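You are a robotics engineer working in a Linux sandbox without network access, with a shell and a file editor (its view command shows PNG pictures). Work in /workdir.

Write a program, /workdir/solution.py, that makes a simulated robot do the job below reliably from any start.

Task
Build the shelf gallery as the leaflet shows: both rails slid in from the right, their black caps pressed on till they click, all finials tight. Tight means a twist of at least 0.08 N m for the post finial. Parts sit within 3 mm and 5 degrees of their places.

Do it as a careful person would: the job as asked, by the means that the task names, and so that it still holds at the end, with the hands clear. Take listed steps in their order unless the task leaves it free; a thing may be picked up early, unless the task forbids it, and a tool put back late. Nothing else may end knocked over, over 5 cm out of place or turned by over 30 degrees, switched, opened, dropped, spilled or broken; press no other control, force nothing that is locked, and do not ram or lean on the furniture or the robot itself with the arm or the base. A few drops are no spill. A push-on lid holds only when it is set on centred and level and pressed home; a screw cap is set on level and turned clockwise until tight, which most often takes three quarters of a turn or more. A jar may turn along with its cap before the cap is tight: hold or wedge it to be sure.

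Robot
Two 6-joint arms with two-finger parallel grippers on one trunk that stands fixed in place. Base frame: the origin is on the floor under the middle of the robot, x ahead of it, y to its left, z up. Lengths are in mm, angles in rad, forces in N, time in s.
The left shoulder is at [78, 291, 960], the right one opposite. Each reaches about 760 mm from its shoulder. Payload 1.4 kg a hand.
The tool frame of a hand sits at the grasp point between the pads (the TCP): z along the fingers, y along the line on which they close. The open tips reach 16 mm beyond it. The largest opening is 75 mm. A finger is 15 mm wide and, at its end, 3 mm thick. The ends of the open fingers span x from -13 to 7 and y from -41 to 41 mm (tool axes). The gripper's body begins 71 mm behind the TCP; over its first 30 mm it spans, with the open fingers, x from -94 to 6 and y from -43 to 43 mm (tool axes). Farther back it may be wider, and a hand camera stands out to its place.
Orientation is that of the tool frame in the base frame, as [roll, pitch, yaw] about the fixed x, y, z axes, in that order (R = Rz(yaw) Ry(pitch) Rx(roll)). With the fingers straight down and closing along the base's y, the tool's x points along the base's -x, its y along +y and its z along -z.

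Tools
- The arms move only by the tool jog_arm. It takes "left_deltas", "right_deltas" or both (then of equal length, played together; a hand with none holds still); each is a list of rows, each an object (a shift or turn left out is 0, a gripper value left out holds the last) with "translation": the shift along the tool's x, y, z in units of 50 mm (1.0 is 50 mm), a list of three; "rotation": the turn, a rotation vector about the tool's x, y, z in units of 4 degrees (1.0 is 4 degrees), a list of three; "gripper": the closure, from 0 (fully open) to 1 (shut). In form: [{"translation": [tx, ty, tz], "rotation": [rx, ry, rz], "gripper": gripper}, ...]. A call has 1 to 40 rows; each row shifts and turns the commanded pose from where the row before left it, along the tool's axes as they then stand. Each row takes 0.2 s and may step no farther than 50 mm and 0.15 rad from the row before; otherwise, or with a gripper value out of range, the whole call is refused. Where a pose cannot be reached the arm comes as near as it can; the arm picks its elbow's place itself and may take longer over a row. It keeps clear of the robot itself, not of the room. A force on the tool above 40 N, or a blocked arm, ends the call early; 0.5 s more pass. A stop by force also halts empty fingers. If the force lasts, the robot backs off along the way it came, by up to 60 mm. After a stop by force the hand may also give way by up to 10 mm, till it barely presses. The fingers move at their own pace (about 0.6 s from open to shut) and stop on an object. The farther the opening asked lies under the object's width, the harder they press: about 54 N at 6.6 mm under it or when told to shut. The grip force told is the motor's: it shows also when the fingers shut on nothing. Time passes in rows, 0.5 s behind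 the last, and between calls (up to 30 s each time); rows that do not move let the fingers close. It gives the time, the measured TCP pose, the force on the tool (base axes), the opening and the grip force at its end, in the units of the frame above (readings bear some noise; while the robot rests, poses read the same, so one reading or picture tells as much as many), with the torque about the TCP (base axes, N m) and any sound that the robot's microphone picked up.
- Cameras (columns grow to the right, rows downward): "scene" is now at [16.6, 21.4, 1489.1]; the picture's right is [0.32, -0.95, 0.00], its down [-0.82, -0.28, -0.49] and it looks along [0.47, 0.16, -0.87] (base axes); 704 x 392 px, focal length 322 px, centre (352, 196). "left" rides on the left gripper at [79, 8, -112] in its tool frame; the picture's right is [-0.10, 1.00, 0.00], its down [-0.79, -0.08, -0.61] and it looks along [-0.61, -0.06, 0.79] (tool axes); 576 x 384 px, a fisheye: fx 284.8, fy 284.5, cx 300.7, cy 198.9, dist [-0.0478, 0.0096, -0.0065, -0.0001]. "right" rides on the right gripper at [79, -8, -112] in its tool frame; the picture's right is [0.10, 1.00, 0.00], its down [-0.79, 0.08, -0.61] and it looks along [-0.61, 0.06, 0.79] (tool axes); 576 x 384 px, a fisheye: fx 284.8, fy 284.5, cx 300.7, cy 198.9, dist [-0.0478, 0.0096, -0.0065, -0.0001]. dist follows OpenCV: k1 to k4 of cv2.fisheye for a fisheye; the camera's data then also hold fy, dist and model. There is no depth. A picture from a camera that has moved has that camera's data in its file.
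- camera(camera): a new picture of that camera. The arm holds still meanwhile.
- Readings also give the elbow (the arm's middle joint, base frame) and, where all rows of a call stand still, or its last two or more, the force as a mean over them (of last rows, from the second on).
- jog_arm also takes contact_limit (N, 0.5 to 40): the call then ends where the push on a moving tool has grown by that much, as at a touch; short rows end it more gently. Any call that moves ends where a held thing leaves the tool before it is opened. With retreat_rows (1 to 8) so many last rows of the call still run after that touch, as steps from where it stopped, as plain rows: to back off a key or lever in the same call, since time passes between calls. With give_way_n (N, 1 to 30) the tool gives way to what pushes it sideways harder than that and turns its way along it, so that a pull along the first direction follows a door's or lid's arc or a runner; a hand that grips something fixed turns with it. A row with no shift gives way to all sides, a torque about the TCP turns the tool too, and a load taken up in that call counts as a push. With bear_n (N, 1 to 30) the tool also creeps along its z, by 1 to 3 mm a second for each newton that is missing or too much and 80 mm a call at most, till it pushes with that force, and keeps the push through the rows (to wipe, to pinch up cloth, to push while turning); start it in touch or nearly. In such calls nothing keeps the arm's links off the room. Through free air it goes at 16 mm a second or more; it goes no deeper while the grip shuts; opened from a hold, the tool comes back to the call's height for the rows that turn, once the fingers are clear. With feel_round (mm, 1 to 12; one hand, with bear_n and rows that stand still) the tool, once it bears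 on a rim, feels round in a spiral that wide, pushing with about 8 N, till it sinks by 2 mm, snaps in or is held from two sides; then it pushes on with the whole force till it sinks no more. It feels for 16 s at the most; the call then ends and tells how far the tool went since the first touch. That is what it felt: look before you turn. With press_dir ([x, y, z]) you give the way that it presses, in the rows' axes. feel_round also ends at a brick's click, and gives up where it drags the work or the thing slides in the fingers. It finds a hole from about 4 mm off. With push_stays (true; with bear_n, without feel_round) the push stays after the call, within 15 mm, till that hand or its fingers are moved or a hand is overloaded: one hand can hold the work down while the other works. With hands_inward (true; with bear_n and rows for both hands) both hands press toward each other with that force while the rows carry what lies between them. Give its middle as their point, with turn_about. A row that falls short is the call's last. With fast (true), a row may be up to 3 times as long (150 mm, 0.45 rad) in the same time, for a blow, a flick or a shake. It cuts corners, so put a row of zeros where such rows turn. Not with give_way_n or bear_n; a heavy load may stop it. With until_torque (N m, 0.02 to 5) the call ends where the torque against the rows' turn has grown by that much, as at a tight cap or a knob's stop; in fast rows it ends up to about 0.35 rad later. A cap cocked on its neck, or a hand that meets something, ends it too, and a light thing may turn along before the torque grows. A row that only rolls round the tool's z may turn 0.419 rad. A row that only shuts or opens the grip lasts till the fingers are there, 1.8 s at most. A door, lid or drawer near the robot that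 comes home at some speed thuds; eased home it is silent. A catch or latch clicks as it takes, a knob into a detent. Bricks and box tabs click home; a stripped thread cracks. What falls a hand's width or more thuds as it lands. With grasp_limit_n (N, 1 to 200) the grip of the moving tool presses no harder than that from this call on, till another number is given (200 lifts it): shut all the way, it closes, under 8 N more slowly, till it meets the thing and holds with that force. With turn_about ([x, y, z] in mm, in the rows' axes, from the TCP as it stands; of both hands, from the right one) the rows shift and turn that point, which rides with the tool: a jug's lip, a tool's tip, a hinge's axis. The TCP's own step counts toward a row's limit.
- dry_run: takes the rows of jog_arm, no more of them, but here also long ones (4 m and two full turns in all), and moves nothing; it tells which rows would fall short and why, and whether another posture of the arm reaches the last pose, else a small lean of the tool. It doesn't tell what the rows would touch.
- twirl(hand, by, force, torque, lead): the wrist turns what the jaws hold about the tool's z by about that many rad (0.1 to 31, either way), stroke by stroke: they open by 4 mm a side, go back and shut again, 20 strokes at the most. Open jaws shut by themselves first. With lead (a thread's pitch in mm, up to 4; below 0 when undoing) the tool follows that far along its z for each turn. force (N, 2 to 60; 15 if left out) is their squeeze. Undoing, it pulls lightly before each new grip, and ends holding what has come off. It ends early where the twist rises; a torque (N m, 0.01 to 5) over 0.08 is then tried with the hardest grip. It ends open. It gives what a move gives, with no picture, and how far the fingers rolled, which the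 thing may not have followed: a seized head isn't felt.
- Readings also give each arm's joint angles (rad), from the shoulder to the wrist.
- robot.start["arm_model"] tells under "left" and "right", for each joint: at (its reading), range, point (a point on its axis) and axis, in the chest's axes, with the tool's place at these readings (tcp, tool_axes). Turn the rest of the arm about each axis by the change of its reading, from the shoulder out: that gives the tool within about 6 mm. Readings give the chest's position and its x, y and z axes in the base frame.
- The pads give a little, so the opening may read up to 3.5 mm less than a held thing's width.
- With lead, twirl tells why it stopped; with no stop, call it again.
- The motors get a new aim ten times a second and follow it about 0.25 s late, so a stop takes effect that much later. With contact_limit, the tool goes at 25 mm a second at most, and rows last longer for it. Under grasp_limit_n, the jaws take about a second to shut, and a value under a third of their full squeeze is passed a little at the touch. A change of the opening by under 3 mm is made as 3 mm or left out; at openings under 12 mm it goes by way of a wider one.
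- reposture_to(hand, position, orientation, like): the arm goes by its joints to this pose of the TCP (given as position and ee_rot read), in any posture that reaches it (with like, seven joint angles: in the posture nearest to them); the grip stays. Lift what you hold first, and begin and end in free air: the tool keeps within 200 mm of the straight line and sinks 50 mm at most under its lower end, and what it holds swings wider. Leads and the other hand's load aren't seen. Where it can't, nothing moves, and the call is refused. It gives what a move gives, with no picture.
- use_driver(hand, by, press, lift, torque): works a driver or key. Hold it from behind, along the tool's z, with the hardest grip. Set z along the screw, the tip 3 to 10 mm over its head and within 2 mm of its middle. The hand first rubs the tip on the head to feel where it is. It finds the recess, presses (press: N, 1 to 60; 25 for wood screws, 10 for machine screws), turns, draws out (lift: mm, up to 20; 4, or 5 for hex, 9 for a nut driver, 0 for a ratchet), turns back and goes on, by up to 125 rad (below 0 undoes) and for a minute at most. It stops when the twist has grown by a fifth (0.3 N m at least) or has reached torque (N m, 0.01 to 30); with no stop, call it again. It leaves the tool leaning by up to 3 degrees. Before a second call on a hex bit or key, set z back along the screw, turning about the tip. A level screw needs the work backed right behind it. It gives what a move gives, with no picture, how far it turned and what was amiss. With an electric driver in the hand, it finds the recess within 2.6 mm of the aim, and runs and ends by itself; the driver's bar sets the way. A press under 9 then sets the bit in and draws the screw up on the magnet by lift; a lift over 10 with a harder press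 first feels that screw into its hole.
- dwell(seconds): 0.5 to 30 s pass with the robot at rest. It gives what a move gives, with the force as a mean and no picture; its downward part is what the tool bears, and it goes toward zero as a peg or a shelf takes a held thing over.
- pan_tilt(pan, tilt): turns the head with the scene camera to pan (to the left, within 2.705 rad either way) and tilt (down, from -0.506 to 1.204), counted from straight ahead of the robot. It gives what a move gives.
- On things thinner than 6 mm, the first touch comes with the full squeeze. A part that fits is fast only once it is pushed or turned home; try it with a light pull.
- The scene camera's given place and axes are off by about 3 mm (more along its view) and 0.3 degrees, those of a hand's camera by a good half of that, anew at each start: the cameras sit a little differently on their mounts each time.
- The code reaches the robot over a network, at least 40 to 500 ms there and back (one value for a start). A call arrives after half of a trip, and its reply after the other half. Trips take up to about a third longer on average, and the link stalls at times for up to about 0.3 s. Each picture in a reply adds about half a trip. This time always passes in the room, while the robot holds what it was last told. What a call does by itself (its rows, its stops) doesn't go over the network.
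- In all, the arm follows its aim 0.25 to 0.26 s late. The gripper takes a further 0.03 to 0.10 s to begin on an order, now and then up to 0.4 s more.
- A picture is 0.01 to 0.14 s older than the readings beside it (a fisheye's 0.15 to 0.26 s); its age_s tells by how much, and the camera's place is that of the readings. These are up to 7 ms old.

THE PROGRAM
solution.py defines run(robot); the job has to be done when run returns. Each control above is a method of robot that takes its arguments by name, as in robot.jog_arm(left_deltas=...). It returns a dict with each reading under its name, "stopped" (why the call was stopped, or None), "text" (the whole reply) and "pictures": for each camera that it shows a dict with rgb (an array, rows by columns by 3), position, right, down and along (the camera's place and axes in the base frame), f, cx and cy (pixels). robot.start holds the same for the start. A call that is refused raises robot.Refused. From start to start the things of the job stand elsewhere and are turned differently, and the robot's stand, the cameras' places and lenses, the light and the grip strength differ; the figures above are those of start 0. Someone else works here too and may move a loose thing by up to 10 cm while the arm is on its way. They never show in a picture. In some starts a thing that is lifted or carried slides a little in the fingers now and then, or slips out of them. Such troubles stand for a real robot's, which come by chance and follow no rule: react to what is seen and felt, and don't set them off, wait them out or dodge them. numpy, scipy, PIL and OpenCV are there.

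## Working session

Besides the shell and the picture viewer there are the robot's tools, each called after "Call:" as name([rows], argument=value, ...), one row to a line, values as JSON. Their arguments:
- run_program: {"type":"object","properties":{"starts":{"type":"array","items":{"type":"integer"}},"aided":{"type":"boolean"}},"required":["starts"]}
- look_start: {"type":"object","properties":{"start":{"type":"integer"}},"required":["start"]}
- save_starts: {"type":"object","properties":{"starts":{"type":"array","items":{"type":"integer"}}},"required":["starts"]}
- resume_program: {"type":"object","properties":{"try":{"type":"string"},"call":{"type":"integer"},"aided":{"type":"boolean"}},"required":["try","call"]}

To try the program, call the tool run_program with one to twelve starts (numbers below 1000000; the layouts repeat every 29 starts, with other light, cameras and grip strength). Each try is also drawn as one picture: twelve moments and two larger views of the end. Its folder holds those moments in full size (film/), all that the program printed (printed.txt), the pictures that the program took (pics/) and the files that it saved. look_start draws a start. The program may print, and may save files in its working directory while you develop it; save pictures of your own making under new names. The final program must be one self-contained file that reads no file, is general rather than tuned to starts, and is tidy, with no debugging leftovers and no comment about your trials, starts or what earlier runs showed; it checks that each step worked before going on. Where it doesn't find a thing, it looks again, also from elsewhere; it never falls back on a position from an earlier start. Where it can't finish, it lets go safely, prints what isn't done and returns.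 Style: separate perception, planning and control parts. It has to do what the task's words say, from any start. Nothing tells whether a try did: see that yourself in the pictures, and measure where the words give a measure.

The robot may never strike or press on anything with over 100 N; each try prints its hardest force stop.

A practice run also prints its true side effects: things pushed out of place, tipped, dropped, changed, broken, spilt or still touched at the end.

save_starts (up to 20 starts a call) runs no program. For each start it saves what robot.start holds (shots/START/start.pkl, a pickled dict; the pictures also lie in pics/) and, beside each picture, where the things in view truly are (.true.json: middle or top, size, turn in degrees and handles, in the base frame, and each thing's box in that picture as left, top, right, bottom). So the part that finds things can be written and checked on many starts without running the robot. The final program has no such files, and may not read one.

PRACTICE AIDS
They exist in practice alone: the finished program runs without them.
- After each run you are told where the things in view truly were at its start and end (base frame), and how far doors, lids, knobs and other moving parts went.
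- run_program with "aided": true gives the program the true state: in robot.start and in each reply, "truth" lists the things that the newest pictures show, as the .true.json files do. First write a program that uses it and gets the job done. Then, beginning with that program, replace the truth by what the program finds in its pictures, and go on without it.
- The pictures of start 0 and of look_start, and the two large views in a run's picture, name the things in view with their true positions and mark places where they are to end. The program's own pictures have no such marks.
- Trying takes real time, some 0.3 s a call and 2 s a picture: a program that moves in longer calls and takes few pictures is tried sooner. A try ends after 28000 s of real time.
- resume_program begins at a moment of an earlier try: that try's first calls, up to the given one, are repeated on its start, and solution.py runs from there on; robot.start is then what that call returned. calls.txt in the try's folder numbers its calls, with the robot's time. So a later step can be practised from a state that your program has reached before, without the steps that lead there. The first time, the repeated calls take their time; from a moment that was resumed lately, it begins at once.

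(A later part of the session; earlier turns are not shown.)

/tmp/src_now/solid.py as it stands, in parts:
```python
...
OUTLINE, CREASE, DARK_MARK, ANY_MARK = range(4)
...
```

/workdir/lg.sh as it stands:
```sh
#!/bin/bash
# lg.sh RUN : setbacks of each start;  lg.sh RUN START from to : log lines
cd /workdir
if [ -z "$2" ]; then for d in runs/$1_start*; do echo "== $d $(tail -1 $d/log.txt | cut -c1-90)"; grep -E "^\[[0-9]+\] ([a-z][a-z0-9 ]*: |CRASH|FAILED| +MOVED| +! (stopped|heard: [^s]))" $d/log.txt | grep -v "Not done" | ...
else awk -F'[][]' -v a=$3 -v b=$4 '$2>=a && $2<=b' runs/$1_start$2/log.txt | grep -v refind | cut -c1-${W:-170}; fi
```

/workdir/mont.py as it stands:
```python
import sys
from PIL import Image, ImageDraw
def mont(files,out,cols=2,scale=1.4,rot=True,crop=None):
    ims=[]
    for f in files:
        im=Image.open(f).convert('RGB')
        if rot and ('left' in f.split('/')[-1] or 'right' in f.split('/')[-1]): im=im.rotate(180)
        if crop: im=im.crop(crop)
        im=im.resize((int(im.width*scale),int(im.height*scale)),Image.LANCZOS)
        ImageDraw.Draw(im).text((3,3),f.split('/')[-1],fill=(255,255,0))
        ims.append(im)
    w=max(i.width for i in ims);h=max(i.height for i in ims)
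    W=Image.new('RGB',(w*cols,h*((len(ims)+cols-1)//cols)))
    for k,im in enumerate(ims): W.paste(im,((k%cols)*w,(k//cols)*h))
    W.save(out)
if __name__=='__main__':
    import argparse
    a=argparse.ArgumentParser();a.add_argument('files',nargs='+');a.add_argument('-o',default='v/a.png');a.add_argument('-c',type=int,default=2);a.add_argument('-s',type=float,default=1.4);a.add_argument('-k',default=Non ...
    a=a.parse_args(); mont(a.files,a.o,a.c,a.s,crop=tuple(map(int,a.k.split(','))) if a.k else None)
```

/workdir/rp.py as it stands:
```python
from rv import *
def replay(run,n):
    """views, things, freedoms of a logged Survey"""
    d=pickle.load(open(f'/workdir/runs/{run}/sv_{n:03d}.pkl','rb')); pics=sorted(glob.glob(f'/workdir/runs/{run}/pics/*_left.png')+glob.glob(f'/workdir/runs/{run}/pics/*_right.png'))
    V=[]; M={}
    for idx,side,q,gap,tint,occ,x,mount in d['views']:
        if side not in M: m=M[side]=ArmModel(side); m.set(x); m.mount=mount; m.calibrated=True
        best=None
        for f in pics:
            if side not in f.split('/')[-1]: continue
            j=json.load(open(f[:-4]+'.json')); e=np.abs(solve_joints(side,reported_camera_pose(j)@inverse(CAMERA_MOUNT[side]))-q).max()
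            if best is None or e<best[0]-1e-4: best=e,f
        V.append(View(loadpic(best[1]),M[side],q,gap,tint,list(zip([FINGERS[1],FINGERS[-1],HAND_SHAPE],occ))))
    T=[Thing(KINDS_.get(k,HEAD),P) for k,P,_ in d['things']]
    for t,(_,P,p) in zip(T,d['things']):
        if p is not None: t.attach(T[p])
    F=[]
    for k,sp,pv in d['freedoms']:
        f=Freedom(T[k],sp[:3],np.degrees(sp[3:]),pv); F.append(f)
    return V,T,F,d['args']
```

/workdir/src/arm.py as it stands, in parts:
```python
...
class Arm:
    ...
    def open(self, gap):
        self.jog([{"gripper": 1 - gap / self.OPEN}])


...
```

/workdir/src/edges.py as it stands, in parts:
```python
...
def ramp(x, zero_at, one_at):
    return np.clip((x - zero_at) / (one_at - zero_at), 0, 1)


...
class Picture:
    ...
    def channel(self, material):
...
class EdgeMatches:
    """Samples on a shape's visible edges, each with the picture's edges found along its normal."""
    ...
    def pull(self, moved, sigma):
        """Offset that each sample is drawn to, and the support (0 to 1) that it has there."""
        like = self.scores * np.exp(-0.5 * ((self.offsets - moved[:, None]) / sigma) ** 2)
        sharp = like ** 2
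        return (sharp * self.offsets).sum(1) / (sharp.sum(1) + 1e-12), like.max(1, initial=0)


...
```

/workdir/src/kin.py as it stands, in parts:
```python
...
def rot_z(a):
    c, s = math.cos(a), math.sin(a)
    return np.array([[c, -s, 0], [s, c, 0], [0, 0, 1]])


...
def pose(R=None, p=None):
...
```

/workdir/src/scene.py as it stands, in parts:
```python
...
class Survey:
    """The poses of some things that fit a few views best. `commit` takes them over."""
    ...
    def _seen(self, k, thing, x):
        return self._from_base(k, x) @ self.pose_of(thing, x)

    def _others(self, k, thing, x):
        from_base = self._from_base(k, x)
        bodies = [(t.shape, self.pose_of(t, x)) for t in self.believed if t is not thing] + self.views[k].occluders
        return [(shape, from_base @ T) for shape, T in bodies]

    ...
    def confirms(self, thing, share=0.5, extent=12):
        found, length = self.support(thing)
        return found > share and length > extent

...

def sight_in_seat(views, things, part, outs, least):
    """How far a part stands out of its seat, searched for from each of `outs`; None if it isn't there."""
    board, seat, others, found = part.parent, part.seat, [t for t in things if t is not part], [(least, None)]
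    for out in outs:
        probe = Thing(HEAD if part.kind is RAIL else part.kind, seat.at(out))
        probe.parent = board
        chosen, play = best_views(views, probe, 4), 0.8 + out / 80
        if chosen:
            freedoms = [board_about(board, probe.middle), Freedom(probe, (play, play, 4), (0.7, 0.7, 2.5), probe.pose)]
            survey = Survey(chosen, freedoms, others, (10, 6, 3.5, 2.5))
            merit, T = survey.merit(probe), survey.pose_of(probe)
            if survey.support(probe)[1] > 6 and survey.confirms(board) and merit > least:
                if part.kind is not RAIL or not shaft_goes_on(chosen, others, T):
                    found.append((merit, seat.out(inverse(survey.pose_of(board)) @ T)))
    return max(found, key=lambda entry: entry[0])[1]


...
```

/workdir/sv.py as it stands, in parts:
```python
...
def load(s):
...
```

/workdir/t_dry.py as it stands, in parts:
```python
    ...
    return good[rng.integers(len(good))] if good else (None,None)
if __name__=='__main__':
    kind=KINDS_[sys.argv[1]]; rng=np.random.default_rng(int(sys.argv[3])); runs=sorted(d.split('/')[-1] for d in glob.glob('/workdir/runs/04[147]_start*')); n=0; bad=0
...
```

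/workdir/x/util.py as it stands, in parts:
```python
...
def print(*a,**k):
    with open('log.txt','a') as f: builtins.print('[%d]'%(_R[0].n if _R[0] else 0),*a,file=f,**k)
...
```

View /workdir/v/a.png

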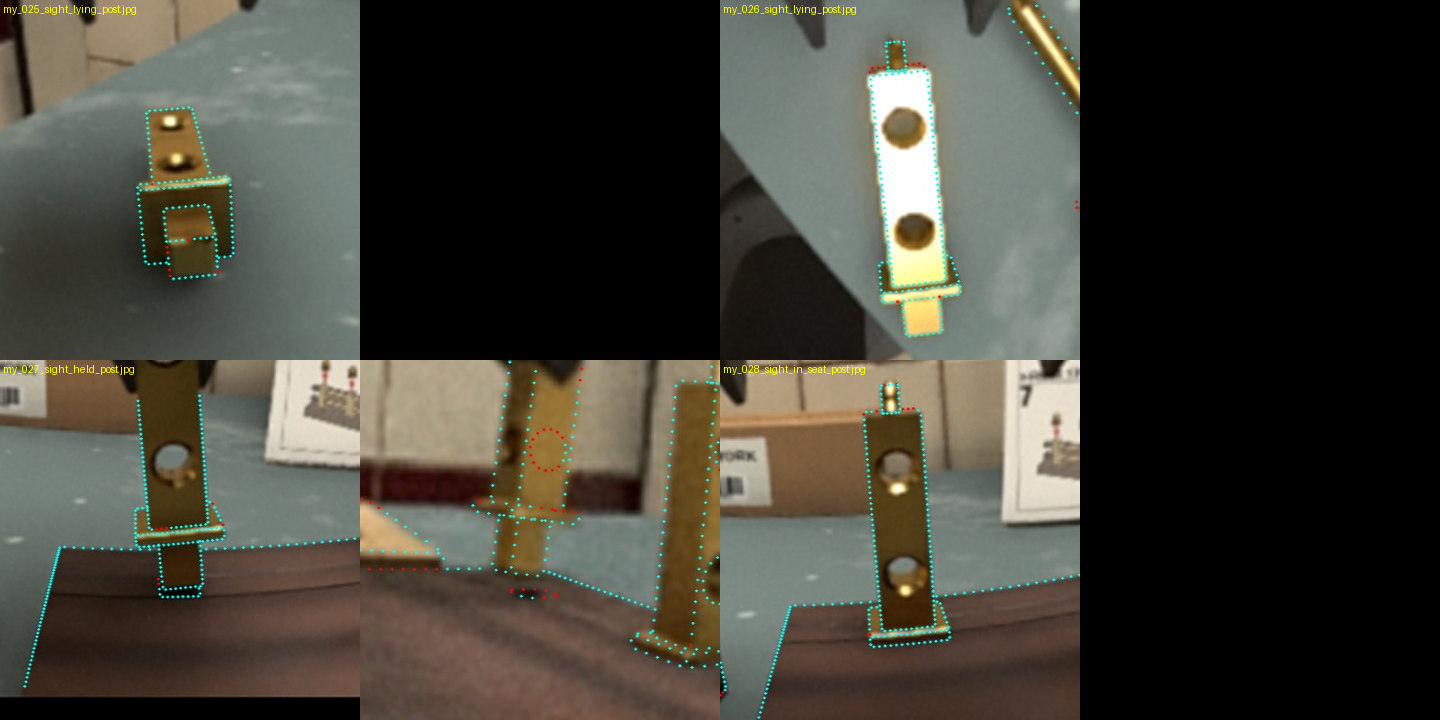

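```bash
cd /workdir && cat rv.py | head -30; nproc; cat > t_holes.py <<'E'
import sys,re
from rp import *
import rp, functools
from multiprocessing import Pool
def marks(s,thing,turn):
    sup=[]
    for k,view in enumerate(s.views):
        if (k,thing) in s.pairs:
            m=EdgeMatches(view.picture,thing.shape,s._seen(k,thing,s.fit.x)@turn,s._others(k,thing,s.fit.x),2.5)
            if len(m.uv): sup+=list(m.pull(np.zeros(len(m.uv)),1.0)[1][m.kinds==ANY_MARK])
    return np.array(sup)
def job(run):
    out=[];last=-9
    for f in sorted(glob.glob(f'runs/{run}/my_*_post.jpg')):
        n=int(f.split('my_')[1][:3]); who=f.split('my_')[1][4:-9]
        if who=='sight_in_seat' and n-last<=1: last=n; continue
        if who=='sight_in_seat': last=n
        try: V,T,F,a=replay(run,n)
        except Exception as e: continue
        s=Survey(V,F,T,(12,6,3.5,2.5)); p=F[-1].thing
        if not s.confirms(p,0.4): continue
        a,b=marks(s,p,np.eye(4)),marks(s,p,pose(rot_z(math.pi/2)))
        out.append((run,n,who,len(a),a.sum(),len(b),b.sum()))
    return out
if __name__=='__main__':
    runs=[os.path.basename(d) for r in sys.argv[1:] for d in sorted(glob.glob(f'runs/{r}_start*'))]
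    with Pool(4) as P: R=sum(P.map(job,runs),[])
    pickle.dump(R,open('holes.pkl','wb')); print(len(R))
E
time python t_holes.py 060 054 053
```

```text
from dev import *
exec(open('/workdir/x/util.py').read())
class FakeArm:
    def __init__(s,side): s.side=side; s.model=ArmModel(side); s.reply=None; s.pose=np.eye(4)
    def note(s,r): pass
class FB: pass
def state(run,name):
    b=FB(); b.arms={k:FakeArm(k) for k in ('left','right')}; load_state(b,f'/workdir/runs/{run}/{name}'); return b
def view(b,run,n,gap=75):
    f=glob.glob(f'/workdir/runs/{run}/pics/{n:03d}_*.png')[0]; sd='left' if 'left' in f.split('/')[-1] else 'right'; raw=loadpic(f)
    return View(raw,b.arms[sd].model,solve_joints(sd,reported_camera_pose(raw)@inverse(CAMERA_MOUNT[sd])),gap,b.arms[sd].table_tint)
def onboard(v,B):
    f=sight_board(v,B,(14,8,4,2.5)); v.camera=B@f.camera_on_board; v.from_base=inverse(v.camera); return f
def zoom(v,p,half,size,bodies=(),gain=1.2,spacing=2.0):
    c=apply(v.from_base,p); uv=v.lens.project(c); s=size/(2*half*285/np.linalg.norm(c))
    A=np.array([[-s,0,size/2+s*uv[0]],[0,-s,size/2+s*uv[1]]])
    im=cv2.warpAffine(np.clip(v.picture.rgb*gain,0,255).astype('u1'),A,(size,size),flags=cv2.INTER_CUBIC)
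    for k,(sh,T) in enumerate(bodies):
        m=EdgeMatches(v.picture,sh,v.from_base@T,[(a,v.from_base@t) for j,(a,t) in enumerate(bodies) if j!=k],2.5,spacing)
        for q in m.uv: cv2.circle(im,tuple(np.round((A@[*q,1])*16).astype(int).tolist()),16,(0,255,255),-1,cv2.LINE_AA,4)
    return im
2
real	0m32.240s
user	0m56.942s
sys	0m2.488s
```

```bash
cd /workdir && python - <<'E'
import pickle,numpy as np
R=pickle.load(open('holes.pkl','rb')); print(len(R))
for tau in (0.2,0.3,0.4):
  print('tau',tau)
  for who in ('sight_lying','sight_held','sight_in_seat'):
    E=[((r[4]-tau*r[3])-(r[6]-tau*r[5]),r) for r in R if r[2]==who]
    E.sort(key=lambda e:e[0]); e=np.array([x[0] for x in E])
    print(' ',who,len(E),np.round(np.percentile(e,[5,10,25,50,90]),1),[(round(x[0],1),x[1][0][-3:],x[1][1]) for x in E[:7]])
for who in ('sight_lying','sight_held','sight_in_seat'):
    A=np.array([(r[4]/r[3]) for r in R if r[2]==who and r[3]>5]);B=np.array([(r[6]/r[5]) for r in R if r[2]==who and r[5]>5])
    print(who,len(A),np.round(np.percentile(A,[2,5,25,50,90]),2),len(B),np.round(np.percentile(B,[25,50,90,95,98]),2))
E
```

```text
328
tau 0.2
  sight_lying 115 [ 4.3  4.8  5.7  6.2 17.3] [(np.float64(-21.1), '170', 26), (np.float64(-11.9), '170', 25), (np.float64(0.0), '134', 10), (np.float64(2.0), '171', 23), (np.float64(2.6), '128', 27), (np.float64(3.9), '142', 29), (np.float64(4.5), '167', 5)]
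  sight_held 108 [-0.2  2.3  5.5 10.2 25.8] [(np.float64(-27.8), '170', 27), (np.float64(-5.1), '152', 21), (np.float64(-4.7), '167', 28), (np.float64(-2.4), '142', 35), (np.float64(-1.9), '159', 21), (np.float64(-0.5), '171', 19), (np.float64(0.3), '127', 6)]
  sight_in_seat 105 [ 5.6  6.2 14.7 18.4 23.6] [(np.float64(-13.9), '170', 28), (np.float64(4.9), '167', 13), (np.float64(4.9), '171', 78), (np.float64(5.1), '154', 27), (np.float64(5.3), '142', 42), (np.float64(5.5), '171', 30), (np.float64(5.8), '167', 19)]
tau 0.3
  sight_lying 115 [ 6.2  7.8  8.8  9.3 14.1] [(np.float64(-17.9), '170', 26), (np.float64(-8.7), '170', 25), (np.float64(0.0), '134', 10), (np.float64(5.1), '139', 28), (np.float64(5.2), '171', 23), (np.float64(5.8), '128', 27), (np.float64(6.4), '128', 32)]
  sight_held 108 [ 3.1  5.9  8.3 11.9 22.9] [(np.float64(-24.8), '170', 27), (np.float64(-2.2), '152', 21), (np.float64(-0.8), '167', 28), (np.float64(1.0), '142', 35), (np.float64(1.4), '159', 21), (np.float64(3.0), '127', 6), (np.float64(3.2), '171', 19)]
  sight_in_seat 105 [ 8.5  9.1 12.7 18.  23.6] [(np.float64(-10.7), '170', 28), (np.float64(7.6), '121', 14), (np.float64(8.1), '167', 13), (np.float64(8.1), '171', 78), (np.float64(8.3), '154', 27), (np.float64(8.5), '142', 42), (np.float64(8.6), '121', 34)]
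tau 0.4
  sight_lying 115 [ 5.   7.6 10.1 12.  12.7] [(np.float64(-14.7), '170', 26), (np.float64(-5.5), '170', 25), (np.float64(0.0), '134', 10), (np.float64(1.9), '139', 28), (np.float64(3.2), '128', 32), (np.float64(4.1), '159', 10), (np.float64(5.4), '116', 22)]
  sight_held 108 [ 5.7  8.8 10.6 12.7 20.6] [(np.float64(-21.8), '170', 27), (np.float64(0.7), '152', 21), (np.float64(3.1), '167', 28), (np.float64(4.4), '142', 35), (np.float64(4.7), '159', 21), (np.float64(5.7), '127', 6), (np.float64(5.7), '116', 34)]
  sight_in_seat 105 [ 8.2  9.5 12.2 18.  23.6] [(np.float64(-7.5), '170', 28), (np.float64(5.4), '121', 34), (np.float64(6.7), '133', 12), (np.float64(6.9), '159', 27), (np.float64(7.6), '121', 14), (np.float64(8.1), '139', 37), (np.float64(8.5), '136', 14)]
sight_lying 41 [0.44 0.5  0.64 0.7  0.81] 74 [0.01 0.02 0.06 0.09 0.37]
sight_held 107 [0.27 0.33 0.55 0.64 0.78] 107 [0.07 0.17 0.31 0.39 0.58]
sight_in_seat 92 [0.58 0.6  0.66 0.71 0.79] 86 [0.02 0.04 0.28 0.32 0.47]
```

```bash
cd /workdir && ./lg.sh 060 171 150 830 | grep -v "head_evidence\|sight_in_seat" | cut -c1-190
```

```text
[150] SURVEY {'board': 1, 'post holder': 1, 'rail rest': 1, 'cap rest': 1, 'rail': 2, 'post': 5, 'finial': 5, 'cap': 2} board [523.1 181.5] -92.0
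[150]   take post upright [409.3 274.8 778.1] left lean 18 (np.float64(16.0),)
[154]     #13 sight_lying l post 0.84/69 [ 0.9 -1.4 -0.2  0.1 -0.3  1.5] cams
[158]    grip [-0.5  0.3 -0.1 -0.2  0.1  0.1] gap 15.8
[170]     #14 sight_held l board 0.84/308 [ 0.1 -1.5  0.  -0.1  0.3 -0. ] post 0.71/129 [ 0.9 -0.1 -0.6 -0.2  0.2  0. ] cams 1.4
[170]     # held err [-0.3 -0.9  0.4]
[173]    post in [ 3.  -2.1  1.4  0.7  0.1  0.3]
[174]    post [ 1.1 -1.1  1.8  0.3 -0.1  0.1]
[181]   inspect post 5 0.1 TRUE [-0.2 -1.2  0.4] yaw -1 tilt 0 board [525.0, 183.0]
[181] DONE post 5 t=357 TRUE [-0.2 -1.2  0.4] yaw -1 tilt 0 board [525.0, 183.0]
[181]   take post upright [278.3 339.3 777.9] left lean 6 (np.float64(16.0),)
[186]     #18 sight_lying l post 0.78/64 [ 1.5  1.  -0.7  0.6  0.3  0.5] cams
[191]    grip [-1.1  0.4  1.  -0.1  0.3 -0.1] gap 15.8
[203]     #19 sight_held l board 0.81/571 [ 0.7 -0.1 -0.5  0.   0.4  0.1] post 0.71/83 [-1.  -0.2 -0.7 -0.1 -0.1 -0.1] cams 0.5
[203]     # held err [0.2 0.2 1.4]
[207]    post in [ 0.1 -0.4  3.5 -0.   0.4 -0.2]
[208]    post [-0.1  0.6  3.7  0.1  0.1 -0.1]
[215]   inspect post 4 0.3 TRUE [0.6 0.8 0.4] yaw 0 tilt 0 board [525.0, 183.0]
[215] DONE post 4 t=436 TRUE [0.6 0.8 0.4] yaw 0 tilt 0 board [525.0, 183.0]
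[215]   take post upright [634.3 243.4 777.6] left lean 36 (np.float64(16.0),)
[219]     #23 sight_lying l post 0.80/86 [ 0.7  1.1 -0.4  0.3  0.   0.2] cams
[224]    grip [-0.5  1.  -0.3 -0.1  0.1 -0.1] gap 15.8
[236]     #24 sight_held l board 0.81/726 [-0.8 -0.2 -0.8  0.1  0.5  0.1] post 0.67/117 [-0.8 -0.1 -1.   0.  -0.5  0. ] cams 1.9
[236]     # held err [-1.4  0.6 -0.4]
[239]    post in [-0.3 -3.8 18.3 -0.5 -1.1 -0.1]
[241]    post [ 1.2 -1.   1.6 -0.2 -0.4  0. ]
[248]   inspect post 3 0.0 TRUE [ 0.6 -0.   0.4] yaw 1 tilt 0 board [525.0, 183.0]
[248] DONE post 3 t=517 TRUE [ 0.6 -0.   0.4] yaw 1 tilt 0 board [525.0, 183.0]
[248]   take post upright [604.4 547.4 778.7] left lean 54 (np.float64(16.0),)
[252]     #28 sight_lying l post 0.78/89 [ 1.   3.6 -1.6  0.2  0.2 -0.8] cams
[258]    grip [-0.4 -0.6  0.9  0.2 -0.2  0. ] gap 15.8
[274]     #29 sight_held l board 0.78/912 [-0.9 -0.1 -2.2  0.1  0.6  0.1] post 0.72/132 [-1.6 -0.3 -1.5 -0.1 -0.  -0.3] cams 2.5 3.4
[274]     # held err [-0.7  1.6 -0.1]
[279]    post in [ 0.6 -0.9  7.4 -0.4 -0.9 -0.2]
[280]    post [ 0.4 -0.9  0.7 -0.7 -0.3  0.1]
[287]   inspect post 2 -0.8 TRUE [-0.2  0.6  0.4] yaw 0 tilt 0 board [525.0, 183.0]
[287] DONE post 2 t=598 TRUE [-0.2  0.6  0.4] yaw 0 tilt 0 board [525.0, 183.0]
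[287]   take post lying [495.3 437.9 740.6] left lean 2 (np.float64(16.0),)
[291]     #33 sight_lying l post 0.81/103 [ 1.5  1.7  0.5  0.1  0.1 -0.1] cams
[297]    grip [ 0.7 -0.1  1.4 -0.1  0.  -0. ] gap 15.8
[308]   set down post lying [386.3 320.5 740.5]
[308]   take post lying [386.3 320.5 740.5] left lean 27 (np.float64(16.0),)
[312]     #34 sight_lying l post 0.15/101 [-1.1  1.4  0.3 -0.1  0.  -0.1] cams
[312] post 1: the post is not where it was
[312] SETBACK in <lambda> fit_post fetch take2 take
[392] SURVEY {'board': 1, 'post holder': 1, 'rail rest': 1, 'cap rest': 1, 'rail': 2, 'post': 5, 'finial': 5, 'cap': 2} board [522.5 180. ] -92.2
[392]   take post lying [386.4 318.3 741.1] left lean 21 (np.float64(16.0),)
[396]     #41 sight_lying l post 0.19/101 [-0.7  2.7  0.3 -0.1  0.   0.5] cams
[396] post 1: the post is not where it was
[396] SETBACK in <lambda> fit_post fetch take2 take
[474] SURVEY {'board': 1, 'post holder': 1, 'rail rest': 1, 'cap rest': 1, 'rail': 2, 'post': 5, 'finial': 5, 'cap': 2} board [522.5 181.6] -91.9
[474]   take post lying [386.2 319.9 740.9] left lean 27 (np.float64(16.0),)
[478]     #48 sight_lying l post 0.26/99 [-0.7  0.8 -0.3 -0.   0.   0.4] cams
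[478] post 1: the post is not where it was
[478] SETBACK in <lambda> fit_post fetch take2 take
[556] SURVEY {'board': 1, 'post holder': 1, 'rail rest': 1, 'cap rest': 1, 'rail': 2, 'post': 5, 'finial': 5, 'cap': 2} board [522.5 181.3] -92.0
[556]   take post lying [386.1 319.3 741.2] left lean 27 (np.float64(16.0),)
[560]     #55 sight_lying l post 0.29/99 [-0.5  1.1 -0.2 -0.   0.   0.4] cams
[560] post 1: the post is not where it was
[560] SETBACK in <lambda> fit_post fetch take2 take
[638] SURVEY {'board': 1, 'post holder': 1, 'rail rest': 1, 'cap rest': 1, 'rail': 2, 'post': 5, 'finial': 5, 'cap': 2} board [522.3 181.3] -92.0
[638]   take post lying [386.5 318.6 741.1] left lean 27 (np.float64(16.0),)
[642]     #62 sight_lying l post 0.31/99 [-0.7  1.6  0.2 -0.   0.   0. ] cams
[642] post 1: the post is not where it was
[642] SETBACK in <lambda> fit_post fetch take2 take
[720] SURVEY {'board': 1, 'post holder': 1, 'rail rest': 1, 'cap rest': 1, 'rail': 2, 'post': 5, 'finial': 5, 'cap': 2} board [522.3 181.7] -91.9
[720]   take post lying [386.7 319.6 740.9] left lean 27 (np.float64(16.0),)
[724]     #69 sight_lying l post 0.24/97 [-0.8  1.1 -0.  -0.  -0.   0.4] cams
[724] post 1: the post is not where it was
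[724] SETBACK in <lambda> fit_post fetch take2 take
[802] SURVEY {'board': 1, 'post holder': 1, 'rail rest': 1, 'cap rest': 1, 'rail': 2, 'post': 5, 'finial': 5, 'cap': 2} board [522.4 180. ] -92.1
[802]   take post lying [386.7 318.4 740.8] left lean 27 (np.float64(16.0),)
[806]     #76 sight_lying l post 0.83/97 [-0.6  1.4  0.7 -0.2  0.1  0.4] cams
[813]    grip [ 0.9 -1.6 -1.3  0.4 -0.3  0.5] gap 15.8
[826]     #77 sight_held l board 0.80/592 [-1.8  0.7 -2.3  0.1  0.8  0.2] post 0.77/162 [ 2.8 -0.2  0.6  0.3  1.2  0.1] cams 4.0
[826]     # held err [ 0.2 -0.7  0.1]
[828]    post in [ 1.8 -2.3 15.3 -1.1  0.3  0.2]
[830]    post [-1.2  8.  -1.2  0.7  0.1 -0.5]
```

```bash
cd /workdir && python mont.py runs/060_start171/my_034* runs/060_start171/my_041* runs/060_start171/my_062* runs/060_start171/my_076* -o v/a.png -c 4 -s 0.9; cat > t_g.py <<'E'
from rp import *
import builtins
V,T,F,a=replay('060_start171',34)
p=V[0].picture
ims=[np.clip(p.rgb,0,255).astype('u1')]+[np.dstack([(np.clip(c,0,1)*255).astype('u1')]*3) for c in (p.brass,p.glare,p.channel('brass')/3.6)]
from PIL import Image
Image.fromarray(np.vstack([np.hstack(ims[:2]),np.hstack(ims[2:])])).save('v/b.png')
builtins.print(p.tint,p.table_share)
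E
python t_g.py
```

```text
[-0.1  0.1] 0.24540201822916666
```

View /workdir/v/a.png

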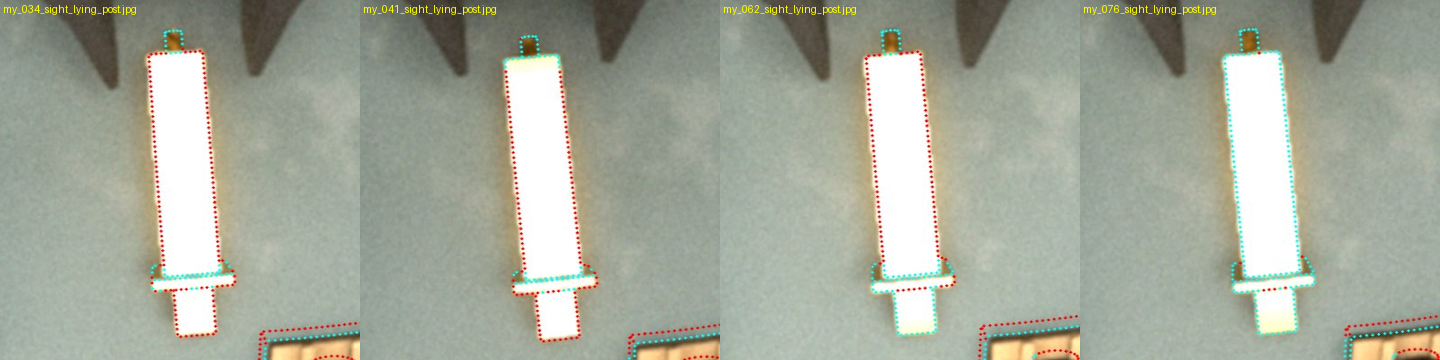

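View /workdir/v/b.png

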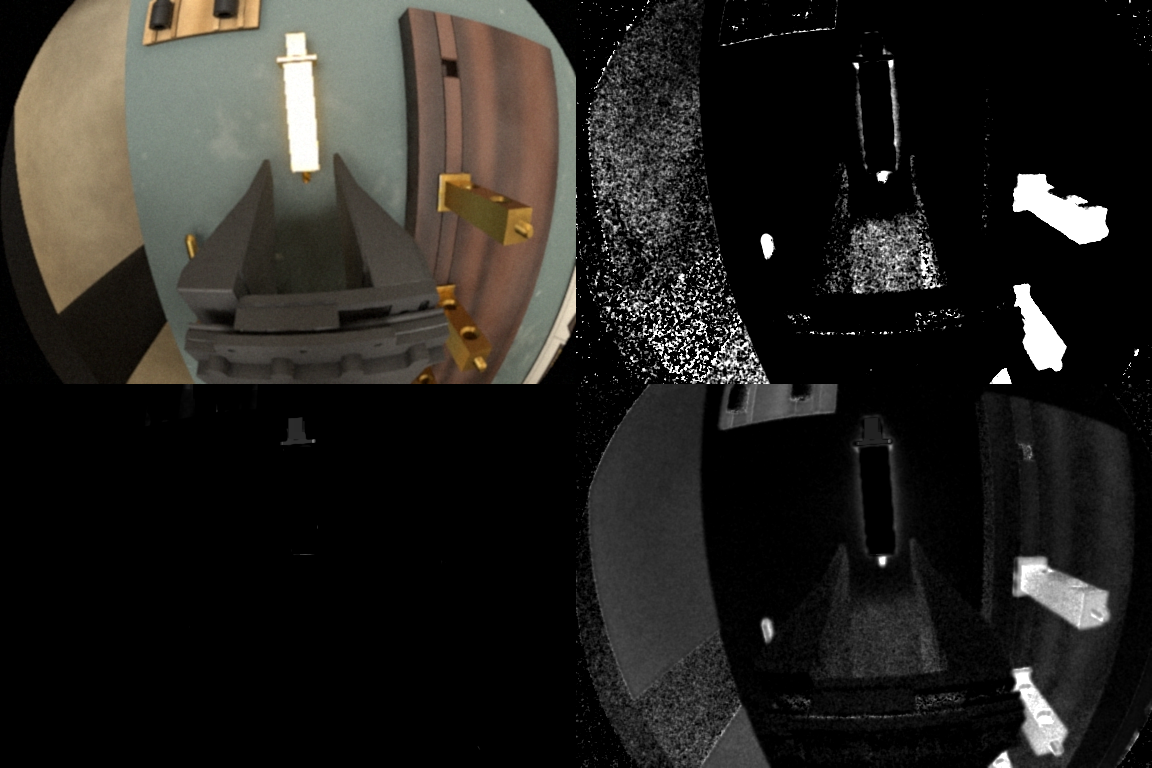

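```bash
cd /workdir && cat > t_g.py <<'E'
from rp import *
import builtins
for run,n in [('060_start171',k) for k in (34,41,48,55,62,69,76)]+[('060_start170',26)]:
    V,T,F,a=replay(run,n)
    p=V[0].picture
    smooth=cv2.GaussianBlur(p.rgb,(0,0),0.6)
    level = smooth[..., :2].min(2)
    burnt = ramp(level / max(np.percentile(level, 99.95), 205), 0.72, 0.88)
    count, labels = cv2.connectedComponents(cv2.dilate((burnt == 1).astype(np.uint8), np.ones((5, 5), np.uint8)))
    area, brassy = np.bincount(labels.ravel()), np.bincount(labels.ravel(), p.brass.ravel())
    builtins.print(n,[(int(a),round(b/a,3)) for a,b in zip(area[1:],brassy[1:]) if a>500])
E
python t_g.py; ./lg.sh 060 148 225 420 | grep -v "head_evidence\|sight_in_seat" | cut -c1-190; grep -n "def plan_lookouts" -A45 src/room.py
```

```text
34 [(4222, np.float64(0.016))]
41 [(4100, np.float64(0.04))]
48 [(4032, np.float64(0.027))]
55 [(4018, np.float64(0.042))]
62 [(4118, np.float64(0.045))]
69 [(4017, np.float64(0.032))]
76 [(3970, np.float64(0.055))]
26 [(2089, np.float64(0.247))]
[232]     #31 sight_held l board 0.82/611 [-0.8  1.  -0.  -0.1  0.1 -0.1] rail 0.77/233 [-1.1 -0.3 -2.   0.   0.5 -0.1] cams 1.2 1.5
[232]     # held err [-0.2 -3.1 -0.6]
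[249]     #32 sight_held l board 0.52/154 [ 0.4 -2.   0.2  0.1  0.1 -0.1] rail 0.92/30 [ 1.   0.2  0.2 -0.  -0.7 -0. ] cams
[249]     # held err [ 1.7 -1.8 -1.5]
[259] lower rail: the board is not where it was
[259] SETBACK in <lambda> fit_rail thread_rail gauge
[297] SURVEY {'board': 1, 'post holder': 1, 'rail rest': 1, 'cap rest': 1, 'rail': 2, 'post': 5, 'finial': 5, 'cap': 2} board [498.5  86.1] 107.1
[312]     #37 sight_held l board 0.80/600 [-3.1  0.5  0.4 -0.   0.1 -0.1] rail 0.77/234 [-0.7  0.  -0.7  0.  -0.4  0. ] cams 1.4 1.5
[312]     # held err [ 0.5 -3.3  0.2]
[331]     #38 sight_held l board 0.52/152 [-1.1 -2.7  0.1  0.3  0.1 -0.1] rail 0.90/29 [ 1.2  0.2  0.2 -0.  -1.  -0. ] cams
[331]     # held err [ 1.7 -1.8 -1.6]
[341] lower rail: the board is not where it was
[341] SETBACK in <lambda> fit_rail thread_rail gauge
[358]   set down rail lying [381.3   2.7 736. ]
201:def plan_lookouts(room, present, points, bodies, known, axis):
202-    """Tool poses from which the camera, looking past the bodies, adds most to what is `known` of some points.
203-
204-    Returns the best few, each with what will be known then."""
205-    model, focus = room.model, points.mean(0)
206-    bearing = bearing_of(focus, model.side)
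207-    tools = [present]
208-    for turn, lean, aside in itertools.product(range(-120, 121, 15), (-15, 0, 15, 30, 45, 60), (-0.55, 0, 0.55)):
209-        R = tool_down(bearing + math.radians(turn), math.radians(lean))
210-        tools += [pose(R, focus - R @ (model.mount[:3, 3] + reach * unit(vec(ahead, aside, 1))))
211-                  for reach in (170, 210, 260, 320, 400) for ahead in (-0.16, -0.38)]
212-    tools = np.array(tools)
213-    q = model.rough_joints(tools)
214-    seen = (focus - tools[:, :3, 3])[:, None] @ tools[:, :3, :3] - model.mount[:3, 3]
215-    ahead, aside = (seen[:, 0, k] / seen[:, 0, 2] for k in (0, 1))
216-    usable = (joint_margin(q) > 0.08) & (seen[:, 0, 2] > 0) & (np.abs(ahead + 0.27) < 0.17) & (np.abs(aside) < 0.7)
217-    tools, q = tools[usable], q[usable]
218-    eyes = (tools @ model.mount)[:, :3, 3]
219-    gains = insight(eyes, focus)
220-    extra = 1 + 0.2 * np.abs(aside[usable]) + 0.15 * (np.flatnonzero(usable) > 0) + 0.3 * ramp(joint_margin(q), 0.35, 0.1)
221-    cost = doubt(known + gains, axis) * extra
222-    cost[np.minimum(room.hand_clearance(tools, 75.0), room.link_clearance(q)) < 28] = np.inf
223-    found = []
224-    for k in np.argsort(cost)[:min(np.isfinite(cost).sum(), 120)]:
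225-        then = known + gains[k] * share_seen(eyes[k], points, bodies) ** 3
226-        found.append((doubt(then, axis) * extra[k], tools[k], then))
227-    return [entry[1:] for entry in sorted(found, key=lambda entry: entry[0])[:6]]
```

```bash
cd /workdir && ./lg.sh 060 167 500 900 | grep -v "head_evidence\|sight_in_seat\|# lags" | cut -c1-190; echo ......;  ./lg.sh 060 167 1225 1310 | grep -v "head_evidence\|sight_in_seat\|# lags" | cut -c1-190
```

```text
[509]   set down cap upright [ 333.5 -242.8  742. ]
[509]   take cap upright [ 333.5 -242.8  742. ] right lean 54 (np.float64(15.2),)
[516]     #67 sight_lying r cap 0.92/29 [-1.3  0.2  2.6  0.  -0.  -1.1] cams
[519]    grip [-0.  -0.2 -0.3 -0.1 -0.   0.3] gap 15.0
[536]     #68 sight_held r board 0.77/1198 [ 4.1 -0.1 -1.2  0.1  0.3 -0.1] cap 0.85/42 [-0.5 -0.1 -3.8  0.2 -2.5  0.6] cams 3.4 3.7
[536]     # held err [ 0.3  2.1 -0.6]
[540]     #69 gauge l board 0.77/285 [ 0.8 -0.   1.  -0.1  0.4 -0.4] cams
[545]    hold 43.94285540114964 lean 21 [ 0.6 -0.3  1.4 -0.  -0.   0. ] 7.3
[553]    slipped on [-17.5  -1.1 -12.4   0.2  -1.    1.2] False backing [-0.1  0.4  1.1  0.2  0.1 -0.5]
[563] cap of the upper rail: the cap does not go over the rail's tip
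[563] SETBACK in <lambda> fit_cap
[568]   take cap upright [ 647.3 -156.8  807.5] right lean 38 (np.float64(15.2),)
[573]     #70 sight_lying r cap 0.52/23 [-0.3  0.8 -0.2  0.   0.  -2.2] cams
[573]    MOVED cap 12.0 [  0.2  -0.7 -11.7 -10.7  -0.1   0. ]
[579]    grip [-0.3 -2.2 -0.4  0.5  0.1  0.2] gap 0.0
[582] cap of the upper rail: the fingers missed the cap
[582] SETBACK in <lambda> fit_cap fetch take2 take
[660] SURVEY {'board': 1, 'post holder': 1, 'rail rest': 1, 'cap rest': 1, 'rail': 2, 'post': 5, 'finial': 5, 'cap': 2} board [559.   25.8] 102.8
[660]   take cap lying [ 606.4 -150.2  761.6] right lean 10 (np.float64(15.2),)
[664]     #77 sight_lying r cap 0.08/26 [ 2.4 -8.1  0.3 -0.  -0.  -0.2] cams
[664]    MOVED cap 8.5 [-0.3  0.4  8.5  0.2 -0.  -0. ]
[664] cap of the upper rail: the cap is not where it was
[664] SETBACK in <lambda> fit_cap fetch take2 take
[742] SURVEY {'board': 1, 'post holder': 1, 'rail rest': 1, 'cap rest': 1, 'rail': 2, 'post': 5, 'finial': 5, 'cap': 2} board [557.7  28.6] 103.1
[742]   take cap lying [ 607.2 -148.9  761.6] right lean 27 (np.float64(15.2),)
[746]     #80 sight_lying r cap 0.91/23 [ 4.3  3.3  0.5  0.   0.  -0.4] cams
[752]    grip [ 1.9 -0.5 -0.3  0.1  0.  -0. ] gap 14.3
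[764]     #81 sight_held r board 0.83/632 [ 2.4 -0.8  0.1  0.1  0.2 -0.1] cap 0.81/21 [ 0.3  0.2 -1.7 -0.6 -0.7 -0. ] cams 2.9
[764]     # held err [0.  1.8 0.2]
[768]     #82 gauge l board 0.69/262 [ 0.3 -1.5  2.1  0.1 -0.1 -0.2] cams
[773]    hold 48.53347317205626 lean 29 [ 0.4  0.9  1.9 -0.5  0.2 -0.2] 7.0
[781]    slipped on [ 6.4  0.8 -3.2 -0.2 -0.2 -0. ] True backing [-4.7  0.1  1.7 -0.3 -0.9 -0.1]
[782]    pressed 6.0 9.0 [-9.3 -0.4 -0.2] [-0.8 -2.3 -1.3] [-7.4  2.3  0.1] [11.3  1.5  1.4]
[783]    ! stopped in row 6 (right hand): the arm was blocked; the commanded pose is now the measured one
[791] cap of the upper rail: stopped in row 6 (right hand): the arm was blocked; the commanded pose is now the measured one
[791] SETBACK in <lambda> fit_cap squeeze
[808]   set down cap lying [439.9 -38.  737.6]
[882] SURVEY {'board': 1, 'post holder': 1, 'rail rest': 1, 'cap rest': 1, 'rail': 2, 'post': 5, 'finial': 5, 'cap': 2} board [559.6  26.8] 102.8
[882]   take cap lying [440.1 -38.8 737.5] right lean 30 (np.float64(15.2),)
[886]     #85 sight_lying r cap 0.91/27 [-1.7 -0.9  0.5  0.  -0.   0.7] cams
[893]    grip [-0.3 -0.3 -5.4 -0.1 -0.1 -0.2] gap 15.0
......
[1225]     #97 sight_lying r finial 0.78/42 [-0.1 -0.7  0.6  0.  -0.   0.4] cams
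[1229]    grip [ 0.6 -0.4  0.6 -0.   0.1 -0.2] gap 19.8
[1242]     #98 sight_held r board 0.78/1133 [-3.1 -0.7  0.5 -0.   0.2  0.9] finial 0.61/34 [ 0.7  0.   0.1 -0.   1.   0. ] cams 2.1
[1242]     # held err [ 0.4 -0.   0.6]
[1242]     #99 sight_held r board 0.78/1134 [ 0.4 -0.   0.5  0.   0.2  0. ] finial 0.61/34 [ 0.7  0.   0.1 -0.   1.   0. ] cams 2.2
[1242]     # held err [ 0.4 -0.   0.6]
[1249]    on top 2.0370368985108342
[1260]     #100 sight_held r board 0.81/1065 [ 1.  -0.7  1.5  0.1  0.2 -0.1] finial 0.69/35 [ 0.1 -0.  -0.7  0.1 -0.1 -0.1] cams 1.7
[1260]     # held err [-0.2 -0.3  0.4]
[1260]    set on [-0.3  0.8  6.4] sunk 3.1
[1263]    stroke right 112 lean 54
[1270]     #101 gauge r board 0.63/386 [ 9.7  1.7  4.5 -0.1 -0.2 -0.2] cams
[1270]     #102 gauge r board 0.72/395 [-0.3 -0.2  4.8 -0.1 -0.2  0. ] cams
[1274]    ! stopped in row 3 (right hand): the force on the tool passed its limit at 40 N (the readings are from after the
[1276] finial 2: stopped in row 3 (right hand): the force on the tool passed its limit at 40 N (the readings are from after the stop); the commanded pose is now the measu
[1276] SETBACK in <lambda> fit_finial screw settle glide jog
[1281]    stroke right 96 lean 54
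[1285]     #103 gauge r board 0.71/427 [-7.8  0.7  0.3  0.1  0.1  0.2] cams
[1285]     #104 gauge r board 0.71/426 [ 0.2 -0.2  0.3  0.1  0.1  0. ] cams
[1291]    turned 0.27 False [1.2 0.7 2.3] [-4.  -0.8 -0.2] [-3.5  0.9 -2.7] 19.8 [-0.03, -0.06, 0.04]
```

```bash
cd /workdir && python mont.py runs/060_start148/my_032* runs/060_start148/my_038* runs/060_start167/my_101* runs/060_start167/my_102* runs/060_start167/my_103* runs/060_start167/my_104* -o v/a.png -c 3 -s 1; python mont.py runs/060_start167/my_068* -o v/b.png -c 1 -s 1; cat src/arm.py
```

```text
# ----------------------------------------------------------------------------
# Control: one soft arm, moved by rows and corrected from its readings
# ----------------------------------------------------------------------------
class Setback(Exception):
    """A step did not go as planned."""


class Astray(Setback):
    """Something is not where it was believed to be."""


class Push:
    """A true tool pose, with a force (N) that the tool is to exert at a point there, and a torque (N m)."""

    def __init__(self, tool, force=(0, 0, 0), point=None, torque=(0, 0, 0)):
        lever = np.zeros(3) if point is None else (point - tool[:3, 3]) / 1000
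        self.tool, self.wrench = tool, np.concatenate([force, np.cross(lever, force) + torque])

    def times(self, factor):
        return Push(self.tool, factor * self.wrench[:3], torque=factor * self.wrench[3:])


class Arm:
    """`pose` and `q` are as the calibrated model gives them; `read` and `aim` are as the motors count."""

    OPEN = 75.0
    ROW_SHIFT, ROW_TURN, MAX_ROWS, MOST_LAG = 32.0, 0.11, 40, 88.0
    FLEX = vec(0.3, 0.17, 0.14, 0.07, 0.07, 0.1)

    def __init__(self, robot, side):
        self.robot, self.side, self.model = robot, side, ArmModel(side)
        self.aim, self.bias, self.adrift = None, np.zeros(6), False
        self.partner, self.table_tint, self.held, self.snaps = None, None, None, 0
        self.note(robot.start)

    def note(self, reply):
        side, self.reply = self.side, reply
        roll, pitch, yaw = reply[side + "_ee_rot"]
        self.gap = reply[side + "_finger_gap"]
        self.force = vec(*reply.get(side + "_mean force", reply[side + "_wrist_force"]))
        self.locate(pose(rot_z(yaw) @ rot_y(pitch) @ rot_x(roll), reply[side + "_position"]))

    def locate(self, read):
        """The links flex by a share of what the motors give way."""
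        angles, s = self.reply[self.side + "_joint angles"], 1.0 if self.side == "right" else -1.0
        coarse = vec(s * angles[0], angles[1], angles[3], angles[4], s * (angles[5] - math.pi / 2), s * angles[6])
        q = solve_joints(self.side, read)
        q = q if np.abs(q - coarse).max() < 0.02 else coarse
        self.read, self.aim = read, read if self.aim is None else self.aim
        self.q = q + self.FLEX * np.nan_to_num(q - solve_joints(self.side, self.aim))
        self.pose = self.model.tool(self.q)

    def joints_for(self, T):
        q = self.model.joints(T)
        if joint_margin(q) < -0.02:
            raise Setback("a pose lies out of reach")
        return q

    def aim_for(self, q, wrench=np.zeros(6)):
        """The pose to command so that the arm stays at a posture while it exerts a wrench."""
        J = jacobian(self.side, q + self.model.offsets)
        torques = J[:3].T @ wrench[:3] / 1000 + J[3:].T @ wrench[3:]
        low = np.maximum(JOINT_LOW + 0.005, vec(-9, -9, STRETCHED_ELBOW - 0.06, -9, -9, -9))
        aim = q + self.bias + torques * (1 + self.FLEX) / JOINT_STIFFNESS
        return forward(self.side, np.clip(aim, low, JOINT_HIGH - 0.005))

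    def look(self, occluders=()):
        raw = self.robot.camera(camera=self.side)["pictures"][self.side]
        axes = np.column_stack([raw["right"], raw["down"], raw["along"]])
        self.locate(pose(rot_exp(rot_log(axes)), raw["position"]) @ inverse(CAMERA_MOUNT[self.side]))
        view = View(raw, self.model, self.q, self.gap, self.table_tint, occluders)
        if view.picture.table_share > 0.15:
            self.table_tint = view.picture.tint
        return view

    def bodies(self):
        """The hand as (shape, pose) pairs."""
        return [(shape, self.pose @ T) for shape, T in finger_bodies(self.gap) + [(HAND_SHAPE, np.eye(4))]]

    def rows_along(self, path, pace=1.0):
        """Rows that lead the aim along a path of poses, starting and ending gently."""
        shifts, turns = np.array(list(map(pose_gap, path, path[1:]))).T
        bends = np.nan_to_num(np.abs(np.diff(solve_joints(self.side, np.array(path)), axis=0)).max(1))
        lengths = np.maximum(shifts / self.ROW_SHIFT, np.maximum(turns, bends) / self.ROW_TURN) / pace
        marks = np.concatenate([[0], np.cumsum(lengths)])
        count = math.ceil(marks[-1] + min(marks[-1], 1.5) + 1e-6)
        steps = np.minimum(np.minimum(np.arange(count), np.arange(count)[::-1]) * 0.4 + 0.4, 1)
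        poses = [path[0]]
        for mark in np.cumsum(steps) / steps.sum() * marks[-1]:
            k = min(np.searchsorted(marks, mark, "right") - 1, len(lengths) - 1)
            poses.append(blend(path[k], path[k + 1], (mark - marks[k]) / lengths[k] if lengths[k] > 1e-9 else 1))
        return [row_between(A, B) for A, B in zip(poses, poses[1:])]

    def empty(self):
        return self.gap < 3.0

    def play(self, rows, **options):
        """Plays rows; returns why they were stopped, or None."""
        for k in range(0, len(rows), self.MAX_ROWS):
            stop = self.play_together({self: rows[k:k + self.MAX_ROWS]}, **options)
            if stop:
                return stop
        return None

    def play_together(self, rows, **options):
        """Plays one call's rows for this arm, or for both, and keeps track of their aims."""
        reply = self.robot.jog_arm(**{arm.side + "_deltas": own for arm, own in rows.items()}, **options)
        stop = reply["stopped"] or ("a pose lay out of reach" if "out of reach" in reply["text"] else None)
        for arm in (self, self.partner):
            for row in rows.get(arm, ()):
                if "translation" in row:
                    arm.aim = arm.aim @ twist(np.concatenate([50 * vec(*row["translation"]), np.radians(row["rotation"]) * 4]))
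            arm.snaps += "snap" in str(reply.get("heard"))
            arm.note(reply)
        for arm in (self, self.partner) if stop else ():
            arm.anchor()
        return stop

    def anchor(self, leeway=8.0):
        """Rows only shift the motors' aim, and a stop or a creep changes it untold. This sets it outright:
        to what it is believed to be if the tool is within `leeway` mm of that, else to where the tool is."""
        off, turn = pose_gap(self.aim, self.read)
        if max(off, 250 * turn) > leeway:
            self.aim, self.bias = self.read, np.zeros(6)
        self.adrift = True
        with contextlib.suppress(self.robot.Refused):
            self.note(self.robot.reposture_to(hand=self.side, position=self.aim[:3, 3].tolist(), orientation=roll_pitch_yaw(self.aim),
                                              like=list(self.reply[self.side + "_joint angles"])))
            self.adrift = False

    def may_swing(self, postures):
        """Whether the robot, which keeps clear of itself, will let the arm go through the postures."""
        aims = [self.aim] + [self.aim_for(q) for q in postures[::-(len(postures) // self.MAX_ROWS + 1)][::-1]]
        rows = [row_between(A, B) for A, B in zip(aims, aims[1:])]
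        return "fall short" not in self.robot.dry_run(**{self.side + "_deltas": rows})["text"]

    def jog(self, rows, **options):
        """Plays rows; a stop, or the loss of the part in the hand, is a setback."""
        stop = self.play(rows, **options)
        if self.held is not None and self.empty():
            raise Astray("the %s slipped out of the fingers" % self.held.kind.name)
        if stop:
            raise Setback(stop)

    def glide(self, aims, pace=1.0, gap=None):
        rows = self.rows_along([self.aim] + aims, pace) + [{}]
        if gap is not None:
            rows[0]["gripper"] = 1 - gap / self.OPEN
        self.jog(rows)

    def swing(self, postures, pace=1.0, gap=None):
        """Moves through postures that lie close together, each reached at its own pace."""
        self.bias = np.zeros(6)
        self.glide([self.aim_for(q) for q in postures], pace, gap)

    def move(self, T, pace=0.5, gap=None):
        """Moves in a straight line to a true pose."""
        self.glide([self.aim_for(self.joints_for(T))], pace, gap)

    def draw(self, T):
        """Moves in a straight line in short pulls; returns False where something holds the tool back."""
        start = self.pose
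        for share in np.linspace(0, 1, int(pose_gap(start, T)[0] / 20) + 2)[1:]:
            self.move(blend(start, T, share), 0.2)
            if pose_gap(self.pose, blend(start, T, share))[0] > 14:
                return False
        return True

    def settle(self, T, tolerance=0.8, tries=6, pace=0.4):
        """Moves to a true pose and works off what friction leaves, till within `tolerance` mm of it."""
        q = self.joints_for(T)
        for _ in range(tries):
            self.glide([self.aim_for(q)], pace)
            off, turn = pose_gap(self.pose, T)
            if max(off, 100 * turn) < tolerance:
                break
            self.trim(T, 0.7)
        return off

    def trim(self, T, share=0.3):
        """Lets later moves make up for a share of how far the tool is off T."""
        self.bias = np.clip(self.bias + share * (self.joints_for(T) - self.q), -0.04, 0.04)

    def aim_of(self, push):
        return self.aim_for(self.joints_for(push.tool), push.wrench)

    def press(self, *pushes, pace=0.3, pause=1):
        """Goes through the pushes, with a pause of some rows at each."""
        aims = [self.aim] + list(map(self.aim_of, pushes))
        self.jog([row for pair in zip(aims, aims[1:]) for row in self.rows_along(pair, pace) + [{}] * pause])

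    def press_against(self, push, partners_push):
        """Takes both arms to their pushes in step."""
        rows = {}
        for arm, own in ((self, push), (self.partner, partners_push)):
            aims = [blend(arm.aim, arm.aim_of(own), share) for share in np.linspace(0, 1, 5)]
            rows[arm] = list(map(row_between, aims, aims[1:])) + [{}] * 2
        stop = self.play_together(rows)
        if stop:
            raise Setback(stop)

    def bear(self, way, force):
        """Lets the robot creep along `way` till the tool pushes with the force."""
        self.adrift = True
        self.jog([{}] * 12, bear_n=force, press_dir=(self.aim[:3, :3].T @ way).tolist())

    def strongest(self, push):
        """By what factor a push may be raised before the motors count the arm as blocked."""
        return 10 * self.MOST_LAG / max(pose_gap(self.aim_of(push.times(10)), self.aim_of(push.times(0)))[0], 1.0)

    def feel(self, push, radius):
        """Keeps up a light push while the tool circles across its direction in a spiral, and back to the middle."""
        across = tool_axes(push.wrench[:3], vec(1, 2, 3))
        turns = np.linspace(0, 3, 31)
        offsets = [across @ heading(2 * math.pi * t) * radius * min(0.3 + t / 2.5, 1) for t in turns] + [np.zeros(3)]
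        aims = [self.aim] + [self.aim_for(self.joints_for(shifted(push.tool, o)), push.wrench) for o in offsets]
        self.jog([row_between(A, B) for A, B in zip(aims, aims[1:])] + [{}])

    def turn(self, pushes, **limit):
        """Goes through the pushes; returns whether that ended early, at a limit of the torque against the turn."""
        stop = self.play(self.rows_along([self.aim] + list(map(self.aim_of, pushes))) + [{}], **limit)
        if stop and "torque grew" not in stop:
            raise Setback(stop)
        return bool(stop)

    def relax(self):
        """Takes the force off what the tool presses on, and leaves it where it is."""
        if self.adrift:
            self.anchor(0.0)
        self.glide([self.aim_for(self.q)], 0.6)

    def grip(self, force=200.0):
        self.jog([{"gripper": 1.0}], grasp_limit_n=force)

    def open(self, gap):
        self.jog([{"gripper": 1 - gap / self.OPEN}])


def row_between(A, B):
    step = untwist(inverse(A) @ B)
    return {"translation": (step[:3] / 50).tolist(), "rotation": (step[3:] / math.radians(4)).tolist()}
```

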